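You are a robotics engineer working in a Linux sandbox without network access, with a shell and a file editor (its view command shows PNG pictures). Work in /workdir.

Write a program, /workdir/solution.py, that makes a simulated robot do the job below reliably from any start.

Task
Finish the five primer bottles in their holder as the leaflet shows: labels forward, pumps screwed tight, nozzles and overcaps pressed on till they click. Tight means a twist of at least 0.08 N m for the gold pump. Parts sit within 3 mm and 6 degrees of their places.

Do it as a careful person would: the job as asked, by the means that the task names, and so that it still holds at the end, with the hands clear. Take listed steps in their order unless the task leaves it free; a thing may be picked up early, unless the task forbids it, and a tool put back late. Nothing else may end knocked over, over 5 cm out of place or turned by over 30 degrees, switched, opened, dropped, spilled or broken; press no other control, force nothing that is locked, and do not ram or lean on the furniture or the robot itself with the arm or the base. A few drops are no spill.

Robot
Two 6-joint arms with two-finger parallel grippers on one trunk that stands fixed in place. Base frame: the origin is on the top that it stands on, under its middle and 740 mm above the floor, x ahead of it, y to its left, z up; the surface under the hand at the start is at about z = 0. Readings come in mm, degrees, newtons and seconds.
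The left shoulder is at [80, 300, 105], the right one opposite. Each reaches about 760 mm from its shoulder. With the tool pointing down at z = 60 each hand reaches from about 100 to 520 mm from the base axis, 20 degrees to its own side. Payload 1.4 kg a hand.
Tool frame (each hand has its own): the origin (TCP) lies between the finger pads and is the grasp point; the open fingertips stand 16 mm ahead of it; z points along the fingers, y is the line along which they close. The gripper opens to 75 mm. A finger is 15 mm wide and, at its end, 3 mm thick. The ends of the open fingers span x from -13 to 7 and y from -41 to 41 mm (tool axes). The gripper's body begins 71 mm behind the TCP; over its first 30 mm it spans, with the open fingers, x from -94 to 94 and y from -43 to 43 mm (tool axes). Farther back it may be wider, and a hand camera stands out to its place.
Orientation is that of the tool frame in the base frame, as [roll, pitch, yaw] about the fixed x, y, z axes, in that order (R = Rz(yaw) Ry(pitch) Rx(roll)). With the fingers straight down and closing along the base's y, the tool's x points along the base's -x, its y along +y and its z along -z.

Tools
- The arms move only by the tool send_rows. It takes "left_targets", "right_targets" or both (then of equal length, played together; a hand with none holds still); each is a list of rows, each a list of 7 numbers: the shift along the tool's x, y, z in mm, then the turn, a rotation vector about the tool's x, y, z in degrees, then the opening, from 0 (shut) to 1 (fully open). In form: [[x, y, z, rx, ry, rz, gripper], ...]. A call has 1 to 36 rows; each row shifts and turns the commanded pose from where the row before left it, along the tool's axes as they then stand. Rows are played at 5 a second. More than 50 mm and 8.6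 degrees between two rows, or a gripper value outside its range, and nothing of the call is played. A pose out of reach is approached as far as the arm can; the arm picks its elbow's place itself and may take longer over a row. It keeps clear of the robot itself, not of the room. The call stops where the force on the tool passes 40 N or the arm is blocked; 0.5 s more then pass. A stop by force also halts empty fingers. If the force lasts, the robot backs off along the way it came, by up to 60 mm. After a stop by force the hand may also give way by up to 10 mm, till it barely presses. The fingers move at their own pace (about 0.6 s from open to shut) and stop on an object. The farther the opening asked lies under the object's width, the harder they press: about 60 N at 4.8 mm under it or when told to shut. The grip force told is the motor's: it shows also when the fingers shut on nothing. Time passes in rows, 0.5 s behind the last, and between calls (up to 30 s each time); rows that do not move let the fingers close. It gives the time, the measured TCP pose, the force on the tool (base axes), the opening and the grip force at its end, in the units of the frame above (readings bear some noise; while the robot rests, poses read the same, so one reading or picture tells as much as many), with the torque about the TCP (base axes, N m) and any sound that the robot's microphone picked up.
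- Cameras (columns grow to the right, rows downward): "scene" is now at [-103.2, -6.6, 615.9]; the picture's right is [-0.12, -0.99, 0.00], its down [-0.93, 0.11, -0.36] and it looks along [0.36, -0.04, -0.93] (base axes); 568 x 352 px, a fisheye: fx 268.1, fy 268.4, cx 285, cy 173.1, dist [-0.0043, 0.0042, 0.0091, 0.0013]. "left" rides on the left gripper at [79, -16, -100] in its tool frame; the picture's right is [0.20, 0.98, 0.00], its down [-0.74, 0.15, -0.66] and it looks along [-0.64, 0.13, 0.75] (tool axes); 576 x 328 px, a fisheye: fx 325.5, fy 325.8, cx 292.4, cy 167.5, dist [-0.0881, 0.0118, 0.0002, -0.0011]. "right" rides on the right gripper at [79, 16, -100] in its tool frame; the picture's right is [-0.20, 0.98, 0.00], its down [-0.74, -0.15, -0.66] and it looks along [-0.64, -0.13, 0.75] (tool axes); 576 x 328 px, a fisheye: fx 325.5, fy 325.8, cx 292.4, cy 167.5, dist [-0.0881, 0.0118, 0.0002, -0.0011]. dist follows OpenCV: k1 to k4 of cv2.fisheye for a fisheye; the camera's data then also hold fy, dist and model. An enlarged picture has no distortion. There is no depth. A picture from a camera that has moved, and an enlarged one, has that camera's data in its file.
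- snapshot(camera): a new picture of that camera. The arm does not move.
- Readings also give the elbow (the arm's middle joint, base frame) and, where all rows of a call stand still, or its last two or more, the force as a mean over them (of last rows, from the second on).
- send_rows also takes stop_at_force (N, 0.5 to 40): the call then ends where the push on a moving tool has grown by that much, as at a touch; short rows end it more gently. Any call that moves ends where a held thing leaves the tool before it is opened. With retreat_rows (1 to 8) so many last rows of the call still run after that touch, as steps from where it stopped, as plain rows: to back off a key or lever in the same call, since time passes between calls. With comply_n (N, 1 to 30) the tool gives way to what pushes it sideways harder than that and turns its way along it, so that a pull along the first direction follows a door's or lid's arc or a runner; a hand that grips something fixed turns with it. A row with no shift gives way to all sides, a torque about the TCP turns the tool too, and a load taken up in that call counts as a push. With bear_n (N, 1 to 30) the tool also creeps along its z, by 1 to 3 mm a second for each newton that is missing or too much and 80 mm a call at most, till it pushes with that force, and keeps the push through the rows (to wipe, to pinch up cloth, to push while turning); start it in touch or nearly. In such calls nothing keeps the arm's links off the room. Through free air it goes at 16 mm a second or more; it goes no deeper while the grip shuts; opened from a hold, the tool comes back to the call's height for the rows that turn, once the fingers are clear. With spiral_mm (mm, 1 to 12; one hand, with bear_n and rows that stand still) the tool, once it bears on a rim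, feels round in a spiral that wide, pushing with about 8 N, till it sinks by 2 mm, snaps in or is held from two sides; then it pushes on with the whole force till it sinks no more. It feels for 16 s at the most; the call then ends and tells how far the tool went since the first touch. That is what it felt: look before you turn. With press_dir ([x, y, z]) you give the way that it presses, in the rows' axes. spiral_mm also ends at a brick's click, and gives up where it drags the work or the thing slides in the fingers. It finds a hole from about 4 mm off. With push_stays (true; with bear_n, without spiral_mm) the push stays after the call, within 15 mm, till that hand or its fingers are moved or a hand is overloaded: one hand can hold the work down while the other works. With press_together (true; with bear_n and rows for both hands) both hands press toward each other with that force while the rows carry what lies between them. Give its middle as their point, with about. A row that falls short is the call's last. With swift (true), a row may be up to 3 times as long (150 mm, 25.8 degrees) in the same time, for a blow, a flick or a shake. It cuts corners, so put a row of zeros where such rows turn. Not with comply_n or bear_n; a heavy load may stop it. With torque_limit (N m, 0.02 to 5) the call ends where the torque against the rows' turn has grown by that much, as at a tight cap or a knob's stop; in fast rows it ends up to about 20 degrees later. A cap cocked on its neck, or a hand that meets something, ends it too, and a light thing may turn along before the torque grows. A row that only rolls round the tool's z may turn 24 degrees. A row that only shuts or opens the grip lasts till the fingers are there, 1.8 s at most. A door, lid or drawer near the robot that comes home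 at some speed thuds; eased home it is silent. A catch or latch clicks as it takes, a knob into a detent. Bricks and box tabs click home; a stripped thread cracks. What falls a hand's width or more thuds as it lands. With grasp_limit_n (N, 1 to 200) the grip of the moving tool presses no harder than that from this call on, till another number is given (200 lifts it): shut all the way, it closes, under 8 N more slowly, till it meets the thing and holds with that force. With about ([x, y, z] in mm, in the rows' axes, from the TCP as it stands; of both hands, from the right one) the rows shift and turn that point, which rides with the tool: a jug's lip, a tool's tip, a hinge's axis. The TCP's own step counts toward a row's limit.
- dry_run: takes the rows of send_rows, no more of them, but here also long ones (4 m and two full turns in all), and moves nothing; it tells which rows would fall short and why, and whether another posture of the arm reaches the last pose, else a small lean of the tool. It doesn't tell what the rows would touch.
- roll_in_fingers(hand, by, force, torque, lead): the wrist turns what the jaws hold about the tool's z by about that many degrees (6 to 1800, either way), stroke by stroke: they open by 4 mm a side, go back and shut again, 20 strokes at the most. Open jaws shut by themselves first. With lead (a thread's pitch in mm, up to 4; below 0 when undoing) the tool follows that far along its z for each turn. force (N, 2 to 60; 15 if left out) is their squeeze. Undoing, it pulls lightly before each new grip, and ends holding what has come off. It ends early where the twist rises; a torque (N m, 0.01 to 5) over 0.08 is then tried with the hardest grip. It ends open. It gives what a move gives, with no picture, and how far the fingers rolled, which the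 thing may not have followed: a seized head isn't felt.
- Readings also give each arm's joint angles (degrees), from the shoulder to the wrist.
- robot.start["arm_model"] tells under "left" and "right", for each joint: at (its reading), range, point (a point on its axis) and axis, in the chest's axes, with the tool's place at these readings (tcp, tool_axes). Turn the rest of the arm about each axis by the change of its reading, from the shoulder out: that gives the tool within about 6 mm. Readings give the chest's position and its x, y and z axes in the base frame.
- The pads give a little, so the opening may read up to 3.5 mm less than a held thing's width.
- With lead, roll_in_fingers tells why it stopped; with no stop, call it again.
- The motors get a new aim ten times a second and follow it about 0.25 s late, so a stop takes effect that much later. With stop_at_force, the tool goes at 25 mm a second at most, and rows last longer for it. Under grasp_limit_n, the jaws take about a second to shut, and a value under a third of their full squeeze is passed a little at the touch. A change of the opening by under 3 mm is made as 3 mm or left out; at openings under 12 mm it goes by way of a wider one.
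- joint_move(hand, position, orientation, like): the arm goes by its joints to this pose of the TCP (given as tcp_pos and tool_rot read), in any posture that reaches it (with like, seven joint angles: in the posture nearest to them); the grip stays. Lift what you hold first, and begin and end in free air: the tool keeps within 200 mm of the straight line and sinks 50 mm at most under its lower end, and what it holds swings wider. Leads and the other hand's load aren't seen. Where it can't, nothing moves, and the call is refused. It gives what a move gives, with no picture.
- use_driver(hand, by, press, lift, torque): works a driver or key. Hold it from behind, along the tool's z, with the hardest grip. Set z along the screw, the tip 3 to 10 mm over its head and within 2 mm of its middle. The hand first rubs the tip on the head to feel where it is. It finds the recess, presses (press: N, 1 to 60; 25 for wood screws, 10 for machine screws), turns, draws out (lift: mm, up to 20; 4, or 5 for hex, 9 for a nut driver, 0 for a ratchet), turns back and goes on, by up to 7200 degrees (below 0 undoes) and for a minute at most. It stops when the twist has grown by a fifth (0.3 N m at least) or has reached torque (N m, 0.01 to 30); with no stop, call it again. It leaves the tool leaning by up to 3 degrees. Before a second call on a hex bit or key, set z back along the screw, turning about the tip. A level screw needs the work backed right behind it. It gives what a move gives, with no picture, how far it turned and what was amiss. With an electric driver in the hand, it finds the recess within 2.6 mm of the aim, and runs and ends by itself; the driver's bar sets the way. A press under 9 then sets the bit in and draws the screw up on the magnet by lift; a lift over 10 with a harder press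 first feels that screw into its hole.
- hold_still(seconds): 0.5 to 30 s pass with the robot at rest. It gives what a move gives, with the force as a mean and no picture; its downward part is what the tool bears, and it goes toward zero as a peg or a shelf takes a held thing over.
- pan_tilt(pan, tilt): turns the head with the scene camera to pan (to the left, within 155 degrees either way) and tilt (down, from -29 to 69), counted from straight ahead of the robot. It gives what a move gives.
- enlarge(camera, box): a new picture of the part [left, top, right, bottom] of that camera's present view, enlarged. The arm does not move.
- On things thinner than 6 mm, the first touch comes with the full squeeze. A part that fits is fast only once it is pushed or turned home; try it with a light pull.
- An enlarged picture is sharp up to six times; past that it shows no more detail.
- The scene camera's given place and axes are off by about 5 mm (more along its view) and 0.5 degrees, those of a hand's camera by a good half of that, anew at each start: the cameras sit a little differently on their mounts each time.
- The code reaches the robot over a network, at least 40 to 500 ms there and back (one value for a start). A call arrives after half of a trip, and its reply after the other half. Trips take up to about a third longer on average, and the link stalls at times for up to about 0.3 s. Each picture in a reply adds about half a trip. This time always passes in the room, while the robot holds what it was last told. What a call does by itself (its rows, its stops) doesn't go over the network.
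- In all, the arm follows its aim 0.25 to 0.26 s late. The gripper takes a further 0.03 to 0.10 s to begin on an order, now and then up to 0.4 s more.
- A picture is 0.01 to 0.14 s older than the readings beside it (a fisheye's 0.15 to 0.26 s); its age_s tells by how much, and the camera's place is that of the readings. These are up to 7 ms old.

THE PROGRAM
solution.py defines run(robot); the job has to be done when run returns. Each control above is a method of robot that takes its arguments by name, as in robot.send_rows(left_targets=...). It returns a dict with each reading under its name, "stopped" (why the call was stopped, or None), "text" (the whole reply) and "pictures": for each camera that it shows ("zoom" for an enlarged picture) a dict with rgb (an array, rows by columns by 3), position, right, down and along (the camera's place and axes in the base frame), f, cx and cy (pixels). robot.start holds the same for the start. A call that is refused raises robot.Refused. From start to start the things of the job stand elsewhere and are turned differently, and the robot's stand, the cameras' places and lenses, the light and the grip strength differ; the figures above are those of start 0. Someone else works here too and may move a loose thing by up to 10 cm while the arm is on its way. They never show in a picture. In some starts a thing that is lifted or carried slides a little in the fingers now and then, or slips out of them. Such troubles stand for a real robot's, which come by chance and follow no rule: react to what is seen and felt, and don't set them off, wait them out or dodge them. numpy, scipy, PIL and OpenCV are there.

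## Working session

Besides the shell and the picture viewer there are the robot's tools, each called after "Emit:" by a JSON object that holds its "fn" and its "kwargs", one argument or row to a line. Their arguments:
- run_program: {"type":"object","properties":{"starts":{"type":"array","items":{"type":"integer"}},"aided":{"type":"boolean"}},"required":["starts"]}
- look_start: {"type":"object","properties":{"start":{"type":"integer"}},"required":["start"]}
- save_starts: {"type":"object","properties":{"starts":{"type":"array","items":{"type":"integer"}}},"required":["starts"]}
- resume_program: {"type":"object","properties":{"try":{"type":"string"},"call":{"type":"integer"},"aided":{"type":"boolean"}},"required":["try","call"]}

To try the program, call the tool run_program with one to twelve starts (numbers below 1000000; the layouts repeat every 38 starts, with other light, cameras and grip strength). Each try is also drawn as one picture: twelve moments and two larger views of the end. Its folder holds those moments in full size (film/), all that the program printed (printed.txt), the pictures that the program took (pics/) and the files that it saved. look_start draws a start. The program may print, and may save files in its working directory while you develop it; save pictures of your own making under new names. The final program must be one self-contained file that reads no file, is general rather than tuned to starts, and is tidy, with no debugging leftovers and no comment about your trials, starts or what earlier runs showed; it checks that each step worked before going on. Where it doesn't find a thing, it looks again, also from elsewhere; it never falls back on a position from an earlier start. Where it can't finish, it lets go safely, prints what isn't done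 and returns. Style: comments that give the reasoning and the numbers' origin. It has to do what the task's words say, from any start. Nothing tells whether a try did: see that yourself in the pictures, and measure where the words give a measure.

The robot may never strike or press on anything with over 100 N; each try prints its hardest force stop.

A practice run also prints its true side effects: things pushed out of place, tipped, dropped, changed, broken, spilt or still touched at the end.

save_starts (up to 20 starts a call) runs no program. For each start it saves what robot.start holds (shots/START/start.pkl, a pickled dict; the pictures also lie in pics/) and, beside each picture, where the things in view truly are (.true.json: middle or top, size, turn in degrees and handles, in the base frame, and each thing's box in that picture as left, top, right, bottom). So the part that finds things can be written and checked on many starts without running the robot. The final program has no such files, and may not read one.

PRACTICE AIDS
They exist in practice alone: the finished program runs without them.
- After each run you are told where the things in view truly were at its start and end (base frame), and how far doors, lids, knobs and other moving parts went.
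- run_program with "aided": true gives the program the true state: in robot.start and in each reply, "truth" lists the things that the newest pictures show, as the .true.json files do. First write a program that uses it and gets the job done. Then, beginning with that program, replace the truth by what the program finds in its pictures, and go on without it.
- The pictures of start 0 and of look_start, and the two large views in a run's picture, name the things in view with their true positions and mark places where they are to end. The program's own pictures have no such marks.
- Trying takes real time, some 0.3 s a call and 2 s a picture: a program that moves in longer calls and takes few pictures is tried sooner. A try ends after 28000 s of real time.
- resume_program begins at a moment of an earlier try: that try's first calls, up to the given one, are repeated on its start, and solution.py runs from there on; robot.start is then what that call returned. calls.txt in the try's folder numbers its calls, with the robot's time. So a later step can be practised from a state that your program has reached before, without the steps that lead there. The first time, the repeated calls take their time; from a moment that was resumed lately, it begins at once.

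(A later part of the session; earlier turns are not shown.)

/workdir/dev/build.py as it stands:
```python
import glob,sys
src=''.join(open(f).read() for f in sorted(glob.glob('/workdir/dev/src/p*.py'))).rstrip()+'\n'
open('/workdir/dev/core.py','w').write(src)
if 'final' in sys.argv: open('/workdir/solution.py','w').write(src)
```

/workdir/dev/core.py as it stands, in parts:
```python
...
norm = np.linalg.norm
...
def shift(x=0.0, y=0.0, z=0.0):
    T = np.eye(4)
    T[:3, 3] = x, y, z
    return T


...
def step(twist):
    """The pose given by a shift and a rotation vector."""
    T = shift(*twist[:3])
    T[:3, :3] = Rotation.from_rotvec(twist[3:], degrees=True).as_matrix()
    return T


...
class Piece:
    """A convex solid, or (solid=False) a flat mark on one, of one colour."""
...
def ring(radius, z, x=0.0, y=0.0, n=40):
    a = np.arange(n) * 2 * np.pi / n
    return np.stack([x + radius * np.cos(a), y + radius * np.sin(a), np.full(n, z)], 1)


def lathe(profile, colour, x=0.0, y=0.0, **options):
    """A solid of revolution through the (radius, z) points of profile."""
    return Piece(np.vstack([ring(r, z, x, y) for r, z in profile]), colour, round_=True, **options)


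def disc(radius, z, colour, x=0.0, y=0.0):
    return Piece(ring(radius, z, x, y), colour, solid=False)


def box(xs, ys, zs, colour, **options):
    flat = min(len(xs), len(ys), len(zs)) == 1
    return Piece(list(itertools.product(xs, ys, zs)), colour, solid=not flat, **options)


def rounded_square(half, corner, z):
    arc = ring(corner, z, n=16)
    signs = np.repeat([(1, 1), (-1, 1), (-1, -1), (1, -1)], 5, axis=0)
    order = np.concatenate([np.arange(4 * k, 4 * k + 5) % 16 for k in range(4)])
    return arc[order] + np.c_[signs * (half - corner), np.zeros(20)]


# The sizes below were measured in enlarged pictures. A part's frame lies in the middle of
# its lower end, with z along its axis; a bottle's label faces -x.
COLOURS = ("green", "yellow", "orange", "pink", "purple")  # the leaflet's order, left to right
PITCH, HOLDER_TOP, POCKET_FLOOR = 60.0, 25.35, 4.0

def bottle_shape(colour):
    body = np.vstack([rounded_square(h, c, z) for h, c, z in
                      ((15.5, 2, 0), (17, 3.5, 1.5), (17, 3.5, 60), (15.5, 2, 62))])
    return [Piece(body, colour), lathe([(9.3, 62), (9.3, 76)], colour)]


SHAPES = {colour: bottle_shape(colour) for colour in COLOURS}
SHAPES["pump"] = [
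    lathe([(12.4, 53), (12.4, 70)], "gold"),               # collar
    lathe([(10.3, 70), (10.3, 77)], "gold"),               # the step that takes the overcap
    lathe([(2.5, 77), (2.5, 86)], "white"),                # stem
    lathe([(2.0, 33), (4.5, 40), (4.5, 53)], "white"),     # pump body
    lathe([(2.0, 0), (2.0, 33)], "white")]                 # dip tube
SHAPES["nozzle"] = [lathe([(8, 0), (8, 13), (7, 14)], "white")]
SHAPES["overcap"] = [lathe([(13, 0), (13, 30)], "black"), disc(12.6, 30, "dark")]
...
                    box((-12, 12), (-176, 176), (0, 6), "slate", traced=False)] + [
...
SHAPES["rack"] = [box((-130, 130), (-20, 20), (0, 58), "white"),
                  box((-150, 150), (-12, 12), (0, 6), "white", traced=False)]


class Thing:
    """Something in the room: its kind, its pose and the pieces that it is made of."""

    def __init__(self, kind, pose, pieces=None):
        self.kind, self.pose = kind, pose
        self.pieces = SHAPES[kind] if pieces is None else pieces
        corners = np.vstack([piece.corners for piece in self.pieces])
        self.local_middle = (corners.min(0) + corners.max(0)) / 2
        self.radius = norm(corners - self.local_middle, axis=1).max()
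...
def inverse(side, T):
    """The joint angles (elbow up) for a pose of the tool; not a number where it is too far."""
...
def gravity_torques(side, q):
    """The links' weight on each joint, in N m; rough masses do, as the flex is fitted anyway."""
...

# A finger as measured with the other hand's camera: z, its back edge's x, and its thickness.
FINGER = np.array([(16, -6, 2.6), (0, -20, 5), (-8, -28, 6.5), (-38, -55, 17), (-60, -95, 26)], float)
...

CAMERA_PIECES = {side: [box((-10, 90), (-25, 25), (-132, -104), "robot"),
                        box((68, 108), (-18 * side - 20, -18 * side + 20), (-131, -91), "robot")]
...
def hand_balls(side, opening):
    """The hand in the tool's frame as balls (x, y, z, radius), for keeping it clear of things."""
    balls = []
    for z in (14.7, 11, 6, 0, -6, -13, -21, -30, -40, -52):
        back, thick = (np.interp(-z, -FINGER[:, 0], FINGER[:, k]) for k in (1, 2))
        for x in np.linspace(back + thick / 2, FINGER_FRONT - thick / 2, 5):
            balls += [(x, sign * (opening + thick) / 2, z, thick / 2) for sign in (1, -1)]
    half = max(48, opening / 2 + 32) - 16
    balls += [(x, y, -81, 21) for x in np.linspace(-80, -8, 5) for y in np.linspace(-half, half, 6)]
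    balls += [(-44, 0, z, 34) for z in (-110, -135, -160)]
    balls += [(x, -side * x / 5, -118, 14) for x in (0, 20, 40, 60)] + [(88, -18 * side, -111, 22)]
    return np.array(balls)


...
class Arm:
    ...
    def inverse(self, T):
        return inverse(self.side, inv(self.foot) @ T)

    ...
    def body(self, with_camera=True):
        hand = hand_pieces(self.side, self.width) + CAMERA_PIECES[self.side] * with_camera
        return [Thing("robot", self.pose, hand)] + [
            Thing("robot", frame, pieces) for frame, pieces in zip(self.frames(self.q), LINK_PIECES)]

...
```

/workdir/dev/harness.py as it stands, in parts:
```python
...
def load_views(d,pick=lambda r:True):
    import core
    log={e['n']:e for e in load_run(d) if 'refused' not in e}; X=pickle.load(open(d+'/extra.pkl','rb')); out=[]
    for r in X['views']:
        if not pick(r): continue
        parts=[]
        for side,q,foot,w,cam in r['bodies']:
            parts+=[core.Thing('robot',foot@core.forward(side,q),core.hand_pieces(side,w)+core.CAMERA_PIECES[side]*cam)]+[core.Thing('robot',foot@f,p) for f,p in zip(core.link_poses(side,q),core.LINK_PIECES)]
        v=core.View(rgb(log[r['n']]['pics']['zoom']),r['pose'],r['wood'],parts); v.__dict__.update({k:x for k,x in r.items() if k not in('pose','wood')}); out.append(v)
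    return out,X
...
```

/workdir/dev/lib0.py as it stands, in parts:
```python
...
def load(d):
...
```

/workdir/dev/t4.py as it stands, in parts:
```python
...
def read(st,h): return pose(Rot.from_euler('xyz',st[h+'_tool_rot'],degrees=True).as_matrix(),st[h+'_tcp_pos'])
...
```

```bash
cd /workdir/dev; python3 - <<'E'
p='src/p1_geometry.py'
s=open(p).read()
a=s.index('def bottle_shape'); b=s.index('class Thing:')
s=s[:a]+'''def bottle_shape(colour):
    body = [rounded_square(*row) for row in ((16.4, 2.8, 0), (17, 3.3, 0.8), (17, 3.3, 59.2), (16.3, 2.8, 60.3))]
    return [Piece(np.vstack(body + [ring(8, 62, n=20)]), colour),
            lathe([(8, 62), (8.7, 66), (8.7, 72.5), (7.7, 75.8)], colour),
            disc(6.7, 75.8, "dark")] + [box((x,), (-13.1, 13.1), (27.7, 50.1), "light") for x in (-17, 17)]


SHAPES = {colour: bottle_shape(colour) for colour in COLOURS}
SHAPES["pump"] = [
    lathe([(12, 52.3), (12.5, 52.8), (12.5, 68.8), (12.1, 69.2)], "gold"),  # collar
    lathe([(10.2, 69.2), (10.2, 75.3), (9.6, 75.9)], "gold"),               # the step that takes the overcap
    lathe([(2.5, 75.9), (2.5, 85.4), (1.9, 86)], "white"),                  # stem
    lathe([(1.8, 34.2), (4.6, 41.4), (4.6, 52.3)], "white"),                # pump body
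    lathe([(1.8, 0), (1.8, 34.2)], "white")]                                # dip tube
SHAPES["nozzle"] = [lathe([(7.95, 0), (7.95, 13), (6.9, 14)], "white")]
SHAPES["overcap"] = [lathe([(12.7, 0), (12.7, 29.3), (12.1, 30)], "dark")]
SHAPES["holder"] = [box((-31.8, 31.8), (-151.85, 151.85), (0, HOLDER_TOP), "slate"),
                    box((-12, 12), (-176, 176), (0, 7), "slate", traced=False)] + [
    box((-17.55, 17.55), (y - 17.55, y + 17.55), (HOLDER_TOP - 1.27,), "dark") for y in PITCH * np.arange(-2, 3)]
SHAPES["rack"] = [box((-120.1, 120.1), (-20, 20), (0, 58.1), "white"),
                  box((-144, 144), (-12, 12), (0, 7), "white", traced=False)] + [
    disc(5.74, 58.1, "dark", x=x) for x in 48.0 * np.arange(-2, 3)]


'''+s[b:]
s=s.replace("with z along its axis; a bottle's label faces -x.","with z along its axis; a bottle has the same label toward +x and -x.")
open(p,'w').write(s)
p='src/p3_kinematics.py'
s=open(p).read()
a=s.index('# A finger as measured'); b=s.index('CAMERA_PIECES')
s=s[:a]+'''# A finger as measured with the hands' cameras: z, its back edge's x, and how far its inner
# and its outer face lie from the opening's edge.
FINGER = np.array([(16, -6.6, 0, 2.2), (15.2, -7.6, 0, 3.0), (-10.8, -28.4, 0.73, 7.55),
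                   (-38, -53.6, 2.6, 18.4), (-60, -95, 3, 27)])
FINGER_FRONT = 6.55


def finger_pieces(opening, spare=0.0):
    """Both fingers in the tool's frame, tips first, with so much to spare all round."""
    pieces = []
    for rows, sign in itertools.product((FINGER[:3], FINGER[2:4], FINGER[3:]), (1, -1)):
        corners = [(x, sign * (opening / 2 + y), z + spare) for z, back, inner, outer in rows for x, y in (
            (FINGER_FRONT + spare, inner - spare), (FINGER_FRONT + spare, outer + spare),
            (back - spare, inner - spare), (back - spare, inner + 1 + spare))]
        pieces.append(Piece(corners, "robot" if spare else "dark", traced=len(pieces) < 4))
    return pieces


def hand_pieces(opening):
    """The hand in the tool's frame, for telling what it hides."""
    half = max(48, opening / 2 + 32)
    return finger_pieces(opening, 0.5) + [box((-97, 8), (-half, half), (-102, -61), "robot"),
                                          box((-78, -10), (-34, 34), (-200, -100), "robot")]


'''+s[b:]
s=s.replace("back, thick = (np.interp(-z, -FINGER[:, 0], FINGER[:, k]) for k in (1, 2))","back, thick = (np.interp(-z, -FINGER[:, 0], FINGER[:, k]) for k in (1, 3))").replace("(14.7, 11, 6,","(14.5, 11, 6,")
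open(p,'w').write(s)
for p in ('src/p4_robot.py','harness.py'):
    s=open(p).read().replace("hand_pieces(self.side, self.width)","hand_pieces(self.width)").replace("hand_pieces(side,w)","hand_pieces(w)"); open(p,'w').write(s)
E
python3 build.py; cat > t16.py <<'E'
from core import *
from harness import *
np.set_printoptions(precision=2,suppress=True,linewidth=220)
for st in (0,1,3,7):
    log=pickle.load(open(f'../runs/012_start{st}/log.pkl','rb')); aim={}; D=[]
    for e in log:
        if e['name']=='joint_move' and 'refused' not in e:
            T=shift(*e['args']['position']); T[:3,:3]=Rotation.from_euler('xyz',e['args']['orientation'],degrees=True).as_matrix(); aim[e['args']['hand']]=T
        if e['name']=='send_rows':
            for h,s in(('left',1),('right',-1)):
                if h+'_targets' in e['args'] and h in aim:
                    Q=[inverse(s,aim[h])]
                    for r in e['args'][h+'_targets']: aim[h]=aim[h]@step(r[:6]); Q.append(inverse(s,aim[h]))
                    T=shift(*e['reply'][h+'_tcp_pos']); T[:3,:3]=Rotation.from_euler('xyz',e['reply'][h+'_tool_rot'],degrees=True).as_matrix()
                    if len(Q)>5 and abs(Q[-2]-Q[-3]).max()>.5 and abs(Q[-1]-Q[-2]).max()<.01: D.append((Q[-2]-Q[-3],inverse(s,T)-Q[-1],norm(T[:3,3]-aim[h][:3,3]),gravity_torques(s,Q[-1])))
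    v=np.array([d[0] for d in D]); e=np.array([d[1] for d in D]); lag=-e*np.sign(v)
    print(st,len(D),'lag',np.median(lag,0),'sd',1.48*np.median(abs(lag-np.median(lag,0)),0),'mean e',e.mean(0),'tcp',np.percentile([d[2] for d in D],[50,90]))
    for j in (0,1,2,3): o=np.argsort(v[:,j]); print('   j',j,np.c_[v[o,j],e[o,j]][::3].T.round(1).tolist()) if st==1 else 0
E
python3 t16.py
```

```text
0 30 lag [0.26 0.28 0.31 0.23 0.1  0.15] sd [0.42 0.5  0.56 0.39 0.25 0.37] mean e [ 0.85  0.69 -1.96  0.78  0.09 -0.75] tcp [ 2.53 37.9 ]
1 40 lag [0.07 0.22 0.23 0.08 0.18 0.08] sd [0.23 0.26 0.39 0.24 0.17 0.23] mean e [ 0.01  0.01 -0.17  0.03 -0.01 -0.05] tcp [1.95 3.33]
   j 0 [[-8.8, -3.7, -1.5, -1.0, -0.4, -0.0, -0.0, 0.0, 0.0, 0.4, 0.9, 2.4, 6.6, 7.6], [-0.6, 0.3, 0.0, 0.1, 0.2, 0.3, -0.2, -0.1, -0.9, -0.0, 0.1, -0.0, 0.5, -0.1]]
   j 1 [[-6.9, -1.8, -1.4, -0.4, 0.3, 0.9, 1.2, 1.5, 1.7, 1.9, 2.0, 3.4, 4.6, 5.5], [0.4, 0.4, 0.9, 0.7, -0.3, -0.4, 0.2, -0.2, -0.3, 0.0, -0.1, -0.3, -0.3, 0.2]]
   j 2 [[-6.6, -3.3, -1.9, -0.6, 0.0, 0.4, 0.9, 1.4, 1.5, 2.0, 2.9, 3.9, 5.0, 9.8], [0.4, 0.6, 0.2, -0.7, -0.3, 0.3, -0.6, -0.6, -0.2, -0.5, -0.5, -0.1, -0.3, -0.3]]
   j 3 [[-8.8, -2.5, -1.9, -0.8, -0.5, -0.4, -0.3, -0.1, 0.3, 0.6, 0.7, 1.0, 3.1, 7.9], [0.3, 0.5, 0.1, -0.5, 0.1, 0.3, -0.3, 0.0, 0.2, -0.3, -0.0, -0.1, -0.0, -0.2]]
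3 42 lag [0.11 0.2  0.23 0.21 0.22 0.11] sd [0.14 0.21 0.39 0.27 0.12 0.21] mean e [ 0.02 -0.01 -0.24  0.14  0.03 -0.05] tcp [2.   3.45]
7 42 lag [0.09 0.23 0.23 0.11 0.18 0.17] sd [0.18 0.26 0.27 0.28 0.18 0.24] mean e [-0.   -0.04 -0.17  0.13  0.06 -0.05] tcp [1.87 3.24]
```

```bash
cd /workdir; ls; ls dev dev/src; wc -l dev/src/*.py
```

```text
dev
pics
runs
shots
solution.py
start0
dev:
__pycache__
build.py
bundle.py
cal0.pkl
cal0.py
cal1.py
cal2.py
cal3.py
cal4.py
cal5.py
core.py
dbg.py
exp_measure.py
groups.pkl
harness.py
lib0.py
mont.py
o.txt
replay.py
src
t1.py
t10.py
t11.py
t12.py
t13.py
t14.py
t15.py
t16.py
t2.py
t3.py
t4.py
t5.py
t6.py
t7.py
t8.py
t9.py

dev/src:
p0_head.py
p1_geometry.py
p2_vision.py
p3_kinematics.py
p4_robot.py
p5_motion.py
p6_calibration.py
p7_survey.py
   12 dev/src/p0_head.py
  205 dev/src/p1_geometry.py
  289 dev/src/p2_vision.py
  129 dev/src/p3_kinematics.py
  166 dev/src/p4_robot.py
  102 dev/src/p5_motion.py
  142 dev/src/p6_calibration.py
   37 dev/src/p7_survey.py
 1082 total
```

```bash
cd /workdir/dev; cat src/p0_head.py src/p1_geometry.py src/p2_vision.py
```

```text
"""Finish five primer bottles in their holder: bottles, pumps, nozzles, overcaps.

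Lengths are in mm, angles in degrees, forces in N. Poses are 4 x 4 matrices in the base frame.
"""
import itertools

import cv2
import numpy as np
from scipy.optimize import least_squares
from scipy.spatial import ConvexHull
from scipy.spatial.transform import Rotation


# ======================================================================================
# Rigid motions
# ======================================================================================

inv = np.linalg.inv
norm = np.linalg.norm
UP = np.array([0.0, 0.0, 1.0])


def shift(x=0.0, y=0.0, z=0.0):
    T = np.eye(4)
    T[:3, 3] = x, y, z
    return T


def turn(axis, degrees):
    """Rotation about 'x', 'y' or 'z'; an array of angles gives a stack of poses."""
    a = np.radians(degrees)
    i, j = {"x": (1, 2), "y": (2, 0), "z": (0, 1)}[axis]
    T = np.tile(np.eye(4), np.shape(a) + (1, 1))
    T[..., i, i] = T[..., j, j] = np.cos(a)
    T[..., j, i] = np.sin(a)
    T[..., i, j] = -np.sin(a)
    return T


def apply(T, points):
    return np.asarray(points, float) @ np.swapaxes(T[..., :3, :3], -1, -2) + (
        T[:3, 3] if T.ndim == 2 else T[..., None, :3, 3])


def step(twist):
    """The pose given by a shift and a rotation vector."""
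    T = shift(*twist[:3])
    T[:3, :3] = Rotation.from_rotvec(twist[3:], degrees=True).as_matrix()
    return T


def twist_of(T):
    return np.r_[T[:3, 3], Rotation.from_matrix(T[:3, :3]).as_rotvec(degrees=True)]


def moved(T, twist, pivot):
    """T turned about the point pivot and then shifted, both along the base's axes."""
    return shift(*pivot) @ step(twist) @ shift(*-np.asarray(pivot)) @ T


def motion_between(A, B, pivot):
    """The twist with which moved(A, twist, pivot) is B."""
    return twist_of(shift(*-np.asarray(pivot)) @ B @ inv(A) @ shift(*pivot))


def unit(v):
    return v / norm(v, axis=-1, keepdims=True)


def heading(v):
    return np.degrees(np.arctan2(v[1], v[0]))


def angle_between(a, b):
    return np.degrees(np.arccos(np.clip(unit(a) @ unit(b), -1, 1)))


def aligned(T, direction, pivot):
    """T turned the shortest way about pivot till its z axis has that direction."""
    axis = np.cross(T[:3, 2], direction)
    axis *= angle_between(T[:3, 2], direction) / max(norm(axis), 1e-9)
    return moved(T, np.r_[0, 0, 0, axis], pivot)


# ======================================================================================
# Shapes: every thing is a few convex pieces, used both to find it and to keep clear of it
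# ======================================================================================

class Piece:
    """A convex solid, or (solid=False) a flat mark on one, of one colour."""

    def __init__(self, corners, colour, solid=True, round_=False, traced=True):
        self.corners = np.array(corners, float)
        self.colour, self.solid, self.round, self.traced = colour, solid, round_, traced
        low, high = self.corners.min(0), self.corners.max(0)
        self.middle, self.half = (low + high) / 2, (high - low) / 2
        self.radius = norm(self.corners - self.middle, axis=1).max()
        if solid:
            coarse = self.corners[::2] if round_ else self.corners
            self.planes = np.unique(ConvexHull(coarse).equations.round(5), axis=0)

    def distance(self, points):
        """Signed distance of points from the piece."""
        d = abs(points - self.middle)
        if self.round:
            d = np.stack([np.hypot(d[..., 0], d[..., 1]) - self.half[0], d[..., 2] - self.half[2]], -1)
        elif len(self.planes) <= 12:
            return (points @ self.planes[:, :3].T + self.planes[:, 3]).max(-1)
        else:
            d = d - self.half
        return norm(np.maximum(d, 0), axis=-1) + np.minimum(d.max(-1), 0)

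    def entry(self, eye, rays):
        """How far along each ray from eye the piece begins; infinite where it is missed."""
        result = np.full(len(rays), np.inf)
        to_middle = self.middle - eye
        near = (rays @ to_middle) ** 2 > to_middle @ to_middle - self.radius ** 2
        if near.any():
            slope = rays[near] @ self.planes[:, :3].T + 1e-12
            t = -(self.planes[:, :3] @ eye + self.planes[:, 3]) / slope
            enter = np.where(slope < 0, t, -np.inf).max(1)
            leave = np.where(slope > 0, t, np.inf).min(1)
            result[near] = np.where((enter < leave) & (enter > 0), enter, np.inf)
        return result


def ring(radius, z, x=0.0, y=0.0, n=40):
    a = np.arange(n) * 2 * np.pi / n
    return np.stack([x + radius * np.cos(a), y + radius * np.sin(a), np.full(n, z)], 1)


def lathe(profile, colour, x=0.0, y=0.0, **options):
    """A solid of revolution through the (radius, z) points of profile."""
    return Piece(np.vstack([ring(r, z, x, y) for r, z in profile]), colour, round_=True, **options)


def disc(radius, z, colour, x=0.0, y=0.0):
    return Piece(ring(radius, z, x, y), colour, solid=False)


def box(xs, ys, zs, colour, **options):
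    flat = min(len(xs), len(ys), len(zs)) == 1
    return Piece(list(itertools.product(xs, ys, zs)), colour, solid=not flat, **options)


def rounded_square(half, corner, z):
    arc = ring(corner, z, n=16)
    signs = np.repeat([(1, 1), (-1, 1), (-1, -1), (1, -1)], 5, axis=0)
    order = np.concatenate([np.arange(4 * k, 4 * k + 5) % 16 for k in range(4)])
    return arc[order] + np.c_[signs * (half - corner), np.zeros(20)]


# The sizes below were measured in enlarged pictures. A part's frame lies in the middle of
# its lower end, with z along its axis; a bottle has the same label toward +x and -x.
COLOURS = ("green", "yellow", "orange", "pink", "purple")  # the leaflet's order, left to right
PITCH, HOLDER_TOP, POCKET_FLOOR = 60.0, 25.35, 4.0


def bottle_shape(colour):
    body = [rounded_square(*row) for row in ((16.4, 2.8, 0), (17, 3.3, 0.8), (17, 3.3, 59.2), (16.3, 2.8, 60.3))]
    return [Piece(np.vstack(body + [ring(8, 62, n=20)]), colour),
            lathe([(8, 62), (8.7, 66), (8.7, 72.5), (7.7, 75.8)], colour),
            disc(6.7, 75.8, "dark")] + [box((x,), (-13.1, 13.1), (27.7, 50.1), "light") for x in (-17, 17)]


SHAPES = {colour: bottle_shape(colour) for colour in COLOURS}
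SHAPES["pump"] = [
    lathe([(12, 52.3), (12.5, 52.8), (12.5, 68.8), (12.1, 69.2)], "gold"),  # collar
    lathe([(10.2, 69.2), (10.2, 75.3), (9.6, 75.9)], "gold"),               # the step that takes the overcap
    lathe([(2.5, 75.9), (2.5, 85.4), (1.9, 86)], "white"),                  # stem
    lathe([(1.8, 34.2), (4.6, 41.4), (4.6, 52.3)], "white"),                # pump body
    lathe([(1.8, 0), (1.8, 34.2)], "white")]                                # dip tube
SHAPES["nozzle"] = [lathe([(7.95, 0), (7.95, 13), (6.9, 14)], "white")]
SHAPES["overcap"] = [lathe([(12.7, 0), (12.7, 29.3), (12.1, 30)], "dark")]
SHAPES["holder"] = [box((-31.8, 31.8), (-151.85, 151.85), (0, HOLDER_TOP), "slate"),
                    box((-12, 12), (-176, 176), (0, 7), "slate", traced=False)] + [
    box((-17.55, 17.55), (y - 17.55, y + 17.55), (HOLDER_TOP - 1.27,), "dark") for y in PITCH * np.arange(-2, 3)]
SHAPES["rack"] = [box((-120.1, 120.1), (-20, 20), (0, 58.1), "white"),
                  box((-144, 144), (-12, 12), (0, 7), "white", traced=False)] + [
    disc(5.74, 58.1, "dark", x=x) for x in 48.0 * np.arange(-2, 3)]


class Thing:
    """Something in the room: its kind, its pose and the pieces that it is made of."""

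    def __init__(self, kind, pose, pieces=None):
        self.kind, self.pose = kind, pose
        self.pieces = SHAPES[kind] if pieces is None else pieces
        corners = np.vstack([piece.corners for piece in self.pieces])
        self.local_middle = (corners.min(0) + corners.max(0)) / 2
        self.radius = norm(corners - self.local_middle, axis=1).max()

    @property
    def middle(self):
        return apply(self.pose, self.local_middle)

    @property
    def axis(self):
        return self.pose[:3, 2]

    def point(self, height):
        """The point of its axis at that height over its lower end."""
        return apply(self.pose, (0, 0, height))

    def corners(self):
        return apply(self.pose, np.vstack([piece.corners for piece in self.pieces]))

    def distance(self, points):
        local = apply(inv(self.pose), points)
        return np.min([piece.distance(local) for piece in self.pieces if piece.solid], axis=0)

    def at(self, pose):
        """A copy of it in another pose."""
        other = object.__new__(Thing)
        other.__dict__.update(self.__dict__, pose=pose)
        return other


# ======================================================================================
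# Vision: colours, and fitting a thing's outline to the edges in a picture
# ======================================================================================

# Colours are judged against the bench's wood, which cancels each camera's cast and gain.
# Each is a stretch in the plane (ln red/green, ln blue/green), counted from neutral grey,
# with its width and its range of ln(green / wood's green).
GREY_IN_WOOD = (-0.19, 0.30)
PALETTE = {
    "wood": ((0.15, -0.24), (0.26, -0.40), 0.035, (-0.75, 0.40)),
    "green": ((-0.25, -0.22), (-0.80, -0.45), 0.10, (-1.2, 0.8)),
    "yellow": ((0.09, -0.62), (0.19, -1.60), 0.045, (-0.9, 0.9)),
    "orange": ((0.42, -0.50), (0.85, -1.20), 0.06, (-1.4, 0.5)),
    "pink": ((0.30, 0.05), (0.80, 0.35), 0.08, (-1.4, 0.6)),
    "purple": ((0.18, 0.35), (0.45, 0.95), 0.08, (-1.6, 0.4)),
    "gold": ((0.19, -0.58), (0.52, -1.25), 0.05, (-1.3, 0.9)),
    "white": ((0.00, 0.02), (0.06, -0.11), 0.04, (-0.30, 1.0)),
    "slate": ((-0.07, 0.12), (0.02, -0.04), 0.04, (-1.25, -0.20)),
    "black": ((-0.06, 0.12), (0.28, -0.42), 0.08, (-2.6, -1.00)),
}
GRID_LOW, GRID_STEP, GRID_SIZE = np.array([-1.0, -1.8, -2.4]), np.array([0.02, 0.03, 0.08]), (100, 100, 44)


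def colour_tables():
    """For each colour, the chance that a pixel of given chroma and brightness has it."""
    a, b, v = (low + gap * np.arange(n) for low, gap, n in zip(GRID_LOW, GRID_STEP, GRID_SIZE))
    chroma = np.stack(np.meshgrid(a, b, indexing="ij"), -1)
    fit = {}
    for name, (start, end, width, (dimmest, brightest)) in PALETTE.items():
        along = np.subtract(end, start)
        share = np.clip((chroma - start) @ along / (along @ along), 0, 1)
        off = norm(chroma - start - share[..., None] * along, axis=-1) / width
        out = np.maximum(0, np.maximum(dimmest - v, v - brightest)) / 0.1
        fit[name] = (1 + (off[..., None] ** 2 + out ** 2) / 6) ** -4  # a bell with long tails
    total = sum(fit.values()) + 0.004
    return {name: (value / total).astype(np.float32).ravel() for name, value in fit.items()}


COLOUR_TABLES = colour_tables()


def sample(image, points):
    """Bilinear samples of an image at an array of (column, row) points."""
    flat = points.reshape(-1, points.shape[-2], 2).astype(np.float32)
    values = cv2.remap(image, flat[..., 0], flat[..., 1], cv2.INTER_LINEAR, borderMode=cv2.BORDER_REPLICATE)
    return values.reshape(points.shape[:-1] + image.shape[2:])


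def camera_pose(picture):
    T = shift(*picture["position"])
    axes = np.array([picture["right"], picture["down"], picture["along"]]).T
    T[:3, :3] = Rotation.from_matrix(axes).as_matrix()
    return T


def fisheye_pixels(lens, points):
    """Where points, given in the camera's axes, lie in its whole picture."""
    off = np.hypot(points[..., :1], points[..., 1:2]) + 1e-9
    angle = np.minimum(np.arctan2(off, points[..., 2:]), 1.5)
    bent = angle * (1 + sum(k * angle ** (2 * n + 2) for n, k in enumerate(lens["dist"])))
    return points[..., :2] / off * bent * (lens["f"], lens["fy"]) + (lens["cx"], lens["cy"])


def wood_colour(picture):
    """The bench's colour in a whole picture: the commonest hue among the brownish pixels."""
    rgb = cv2.blur(picture["rgb"].astype(np.float32), (5, 5)).reshape(-1, 3) + 4
    chroma = np.log(rgb[:, ::2] / rgb[:, 1:2])
    brown = (chroma[:, 0] > 0.08) & (chroma[:, 1] < -0.15) & (rgb[:, 1] > 40)
    typical = brown & (norm(chroma - np.median(chroma[brown], 0), axis=1) < 0.08)
    return np.median(rgb[typical], 0) - 4


class View:
    """An enlarged picture (these have no distortion) and its camera's pose."""

    def __init__(self, picture, pose, wood, robot_parts=()):
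        self.rgb = cv2.GaussianBlur(picture["rgb"].astype(np.float32), (0, 0), 0.6)
        self.size = np.array(self.rgb.shape[1::-1])
        self.f, self.centre = picture["f"], np.array([picture["cx"], picture["cy"]])
        self.pose, self.wood, self.robot_parts = pose, wood, list(robot_parts)
        self.maps = {}
        # The exposure changes from picture to picture, so take the wood's brightness from this one.
        log = np.log((self.rgb[::6, ::6].reshape(-1, 3) + 4) / (wood + 4))
        wooden = (norm(log[:, ::2] - log[:, 1:2], axis=1) < 0.09) & (log[:, 1] > -0.7)
        if wooden.mean() > 0.08:
            self.wood = (wood + 4) * np.exp(np.median(log[wooden, 1])) - 4

    @property
    def eye(self):
        return self.pose[:3, 3]

    def depth(self, points):
        return (points - self.eye) @ self.pose[:3, 2]

    def project(self, points):
        local = (points - self.eye) @ self.pose[:3, :3]
        return self.f * local[..., :2] / np.maximum(local[..., 2:], 1.0) + self.centre

    def rays(self, pixels):
        flat = (np.asarray(pixels, float) - self.centre) / self.f
        return unit(np.concatenate([flat, np.ones_like(flat[..., :1])], -1) @ self.pose[:3, :3].T)

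    def on_level(self, pixels, z):
        rays = self.rays(pixels)
        return self.eye + rays * (z - self.eye[2]) / np.minimum(rays[..., 2:], -1e-3)

    def scale(self, point):
        """Pixels per mm at that point."""
        return self.f / max(self.depth(point), 1.0)

    def shows(self, pixels, border=4):
        return ((pixels > border) & (pixels < self.size - 1 - border)).all(-1)

    def likeness(self, colour):
        """A map that rises by about 1 from outside to inside a piece of that colour."""
        if "index" not in self.maps:
            log = np.log((self.rgb + 4) / (self.wood + 4).astype(np.float32))
            coords = (log[..., 0] - log[..., 1] - GREY_IN_WOOD[0],
                      log[..., 2] - log[..., 1] - GREY_IN_WOOD[1], log[..., 1])
            cells = [np.clip((c - low) / gap + 0.5, 0, n - 1).astype(np.int32)
                     for c, low, gap, n in zip(coords, GRID_LOW, GRID_STEP, GRID_SIZE)]
            self.maps["index"] = np.ravel_multi_index(cells, GRID_SIZE)
            self.maps["dark"] = -3.5 * log.mean(2)  # merely darker than what lies round it
            self.maps["light"] = -self.maps["dark"]
        if colour not in self.maps:
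            self.maps[colour] = COLOUR_TABLES[colour][self.maps["index"]]
        return self.maps[colour]


def first_hits(eye, rays, things):
    """For each piece of things that some ray meets: the piece and the rays' distances to it."""
    for thing in things:
        to_middle = thing.middle - eye
        if ((rays @ to_middle) ** 2 > to_middle @ to_middle - thing.radius ** 2).any():
            local_eye, local_rays = apply(inv(thing.pose), eye), rays @ thing.pose[:3, :3]
            for piece in thing.pieces:
                if piece.solid:
                    yield thing, piece, piece.entry(local_eye, local_rays)


class Outline:
    """Points along the visible edges of a thing's pieces, with outward normals in the picture."""

    def __init__(self, view, thing, others, count=160):
        hulls = []
        for piece in thing.pieces:
            if piece.traced and view.depth(apply(thing.pose, piece.corners)).min() > 15:
                pixels = view.project(apply(thing.pose, piece.corners))
                order = cv2.convexHull(pixels.astype(np.float32), returnPoints=False)[:, 0]
                order = np.r_[order, order[0]]
                hulls.append((piece, piece.corners[order], pixels[order]))
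        length = sum(norm(np.diff(pixels, axis=0), axis=1).sum() for _, _, pixels in hulls)
        spacing = np.clip(length / count, 2.0, 12.0)
        points, normals, owners = [np.zeros((0, 3))], [np.zeros((0, 2))], []
        for piece, corners, pixels in hulls:
            sides = np.diff(pixels, axis=0) + 1e-9
            run = np.r_[0, np.cumsum(norm(sides, axis=1))]
            at = np.arange(min(spacing, run[-1]) / 2, run[-1], spacing)
            side = np.searchsorted(run, at) - 1
            share = ((at - run[side]) / (run[side + 1] - run[side]))[:, None]
            points.append(corners[side] * (1 - share) + corners[side + 1] * share)
            normals.append(unit(sides[side])[:, ::-1] * (1, -1))
            owners += [piece] * len(at)
        points, normals, owners = apply(thing.pose, np.vstack(points)), np.vstack(normals), np.array(owners)
        keep = view.shows(view.project(points))
        self.total = len(points)
        points, normals, owners = points[keep], normals[keep], owners[keep]

        # An edge is of no use where something stands before it, or has its colour behind it.
        colours = np.array([piece.colour for piece in owners], dtype="U8")
        slack = np.array([0.8 if piece.solid else 3.0 for piece in owners])
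        nearest, alike = np.full(len(points), np.inf), np.zeros(len(points), bool)
        around = [thing] + [other for other in others if other is not thing] + view.robot_parts
        for other, piece, reach in first_hits(view.eye, unit(points - view.eye), around):
            if other is thing:
                reach[owners == piece] = np.inf
            closer = reach < nearest
            nearest[closer] = reach[closer]
            alike[closer] = colours[closer] == piece.colour
        visible = nearest > norm(points - view.eye, axis=1) - slack
        keep = visible & ~alike
        self.points, self.normals, self.colours = points[keep], normals[keep], colours[keep]
        self.owners, self.pixels = owners[keep], view.project(points[keep])
        self.view = view
        self.gap = max(2.0, 0.9 * view.scale(thing.middle))  # glossy rims mirror the bench; judge past them

    def likeness(self, pixels):
        """Each point's own colour map, read at pixels (one row of them for each point)."""
        values = np.zeros(pixels.shape[:-1], np.float32)
        for colour in set(self.colours):
            mine = self.colours == colour
            values[mine] = sample(self.view.likeness(colour), pixels[mine])
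        return values

    def contrast(self, offsets, gap):
        """How much more the inside than the outside has the right colour, offsets away."""
        at = self.pixels[:, None] + offsets
        across = gap * self.normals[:, None]
        return np.clip(self.likeness(at - across) - self.likeness(at + across), -0.3, 1.0)

    def edges(self, reach):
        """The likeliest edge along each normal: its offset in pixels and its worth from 0 to 1."""
        offsets = np.arange(-reach - 1.5, reach + 1.6, 0.5)
        line = offsets[None, :, None] * self.normals[:, None]
        tangents = (self.normals[:, ::-1] * (1, -1))[:, None]
        profile = sum(sample(self.view.rgb, self.pixels[:, None] + line + k * tangents) for k in (-1.2, 0, 1.2))
        slope = norm(profile[:, 4:] - profile[:, :-4], axis=2)
        relative = slope / (profile[:, 2:-2].mean(2) + 60)
        offsets = offsets[2:-2]
        contrast = np.maximum(self.contrast(line[:, 2:-2], self.gap), 0)
        peak = np.zeros(slope.shape, bool)
        peak[:, 1:-1] = (slope[:, 1:-1] >= slope[:, :-2]) & (slope[:, 1:-1] > slope[:, 2:])
        worth = peak * np.minimum(relative / 0.12, 1) * (0.12 + 0.88 * contrast)
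        best = np.clip((worth * np.sqrt(relative) * np.exp(-(offsets / reach) ** 2)).argmax(1), 1, len(offsets) - 2)
        rows = np.arange(len(best))
        before, top, after = (slope[rows, best + k] for k in (-1, 0, 1))
        between = np.clip(0.5 * (before - after) / np.minimum(before - 2 * top + after, -1e-9), -0.5, 0.5)
        return offsets[best] + 0.5 * between, worth[rows, best]


def best_shift(view, thing, others, reach):
    """Slide the outline over the picture by up to reach pixels; gives (score, shift in pixels)."""
    outline = Outline(view, thing, others, count=90)
    if len(outline.pixels) < 12:
        return 0.0, np.zeros(2)
    best = np.zeros(2)
    while True:
        gap = max(reach / 7, 1.0)
        ticks = np.arange(-reach, reach + 0.01, gap)
        offsets = best + np.stack(np.meshgrid(ticks, ticks), -1).reshape(-1, 2)
        scores = outline.contrast(offsets[None], max(gap * 0.8, outline.gap * 0.8)).sum(0)
        best = offsets[scores.argmax()]
        if gap <= 1.5:
            # A half hidden thing has to match better than a free one to score as much.
            return scores.max() / (0.7 * len(outline.pixels) + 0.3 * outline.total), best
        reach = gap * 1.5


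class Fit:
    """A thing's pose as fitted to views, starting from a pose that is known to within spread.

    spread holds six standard deviations: shifts along and turns about axes (a 3 x 3 matrix
    of columns), through the point pivot. Afterwards score is the share of the visible
    outline that lies on edges, and seen the share of the whole outline that was visible.
    """

    def __init__(self, views, thing, others, spread, reach=6.0, axes=np.eye(3), pivot=None, start=None):
        pivot = thing.middle if pivot is None else pivot
        frame = np.kron(np.eye(2), axes)
        prior = frame @ np.diag(1 / np.square(spread)) @ frame.T
        self.pose, self.pivot = thing.pose if start is None else start, pivot
        self.score = self.seen = 0.0
        self.information = np.zeros((6, 6))
        for pixels in np.r_[np.geomspace(max(reach, 2.0), 2.0, 4), 2.0]:
            current = thing.at(self.pose)
            found = [self._measure(view, current, [o for o in others if o is not thing], pixels) for view in views]
            found = [each for each in found if each]
            if not found:
                self.score = self.seen = 0.0
                return
            slopes, offsets, worth, noise, seen = (np.concatenate(column) for column in zip(*found))
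            so_far, change = motion_between(thing.pose, self.pose, pivot), np.zeros(6)
            for width in (pixels, pixels / 2, pixels / 3):
                miss = offsets - slopes @ change
                weight = worth / noise ** 2 / (1 + (miss / width) ** 2) ** 2
                self.information = slopes.T @ (slopes * weight[:, None])
                change = np.linalg.solve(self.information + prior, slopes.T @ (weight * offsets) - prior @ so_far)
            self.pose = moved(self.pose, change, pivot)
            tolerance = 1.0 + noise.min() / 3
            self.score = np.mean(np.minimum(worth / 0.5, 1) * (abs(offsets - slopes @ change) < tolerance))
            self.seen = seen.max()
        self.covariance = inv(self.information + prior)

    def _measure(self, view, thing, others, reach):
        outline = Outline(view, thing, others, count=220)
        count = len(outline.pixels)
        if count < 10:
            return None
        offsets, worth = outline.edges(reach)
        flat = (outline.pixels - view.centre) / view.f
        in_camera = np.c_[outline.normals, -(outline.normals * flat).sum(1)]
        along = in_camera @ view.pose[:3, :3].T * (view.f / view.depth(outline.points))[:, None]
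        slopes = np.c_[along, np.radians(np.cross(outline.points - self.pivot, along))]
        # Neighbouring edge points err alike, so together they count as about 25 independent
        # ones, each good to 0.4 px or to the 0.1 mm that the shapes are known to.
        noise = np.hypot(0.4, 0.1 * view.scale(thing.middle)) * np.sqrt(max(count / 25, 1))
        return slopes, offsets, worth, np.full(count, noise), [count / outline.total]
```

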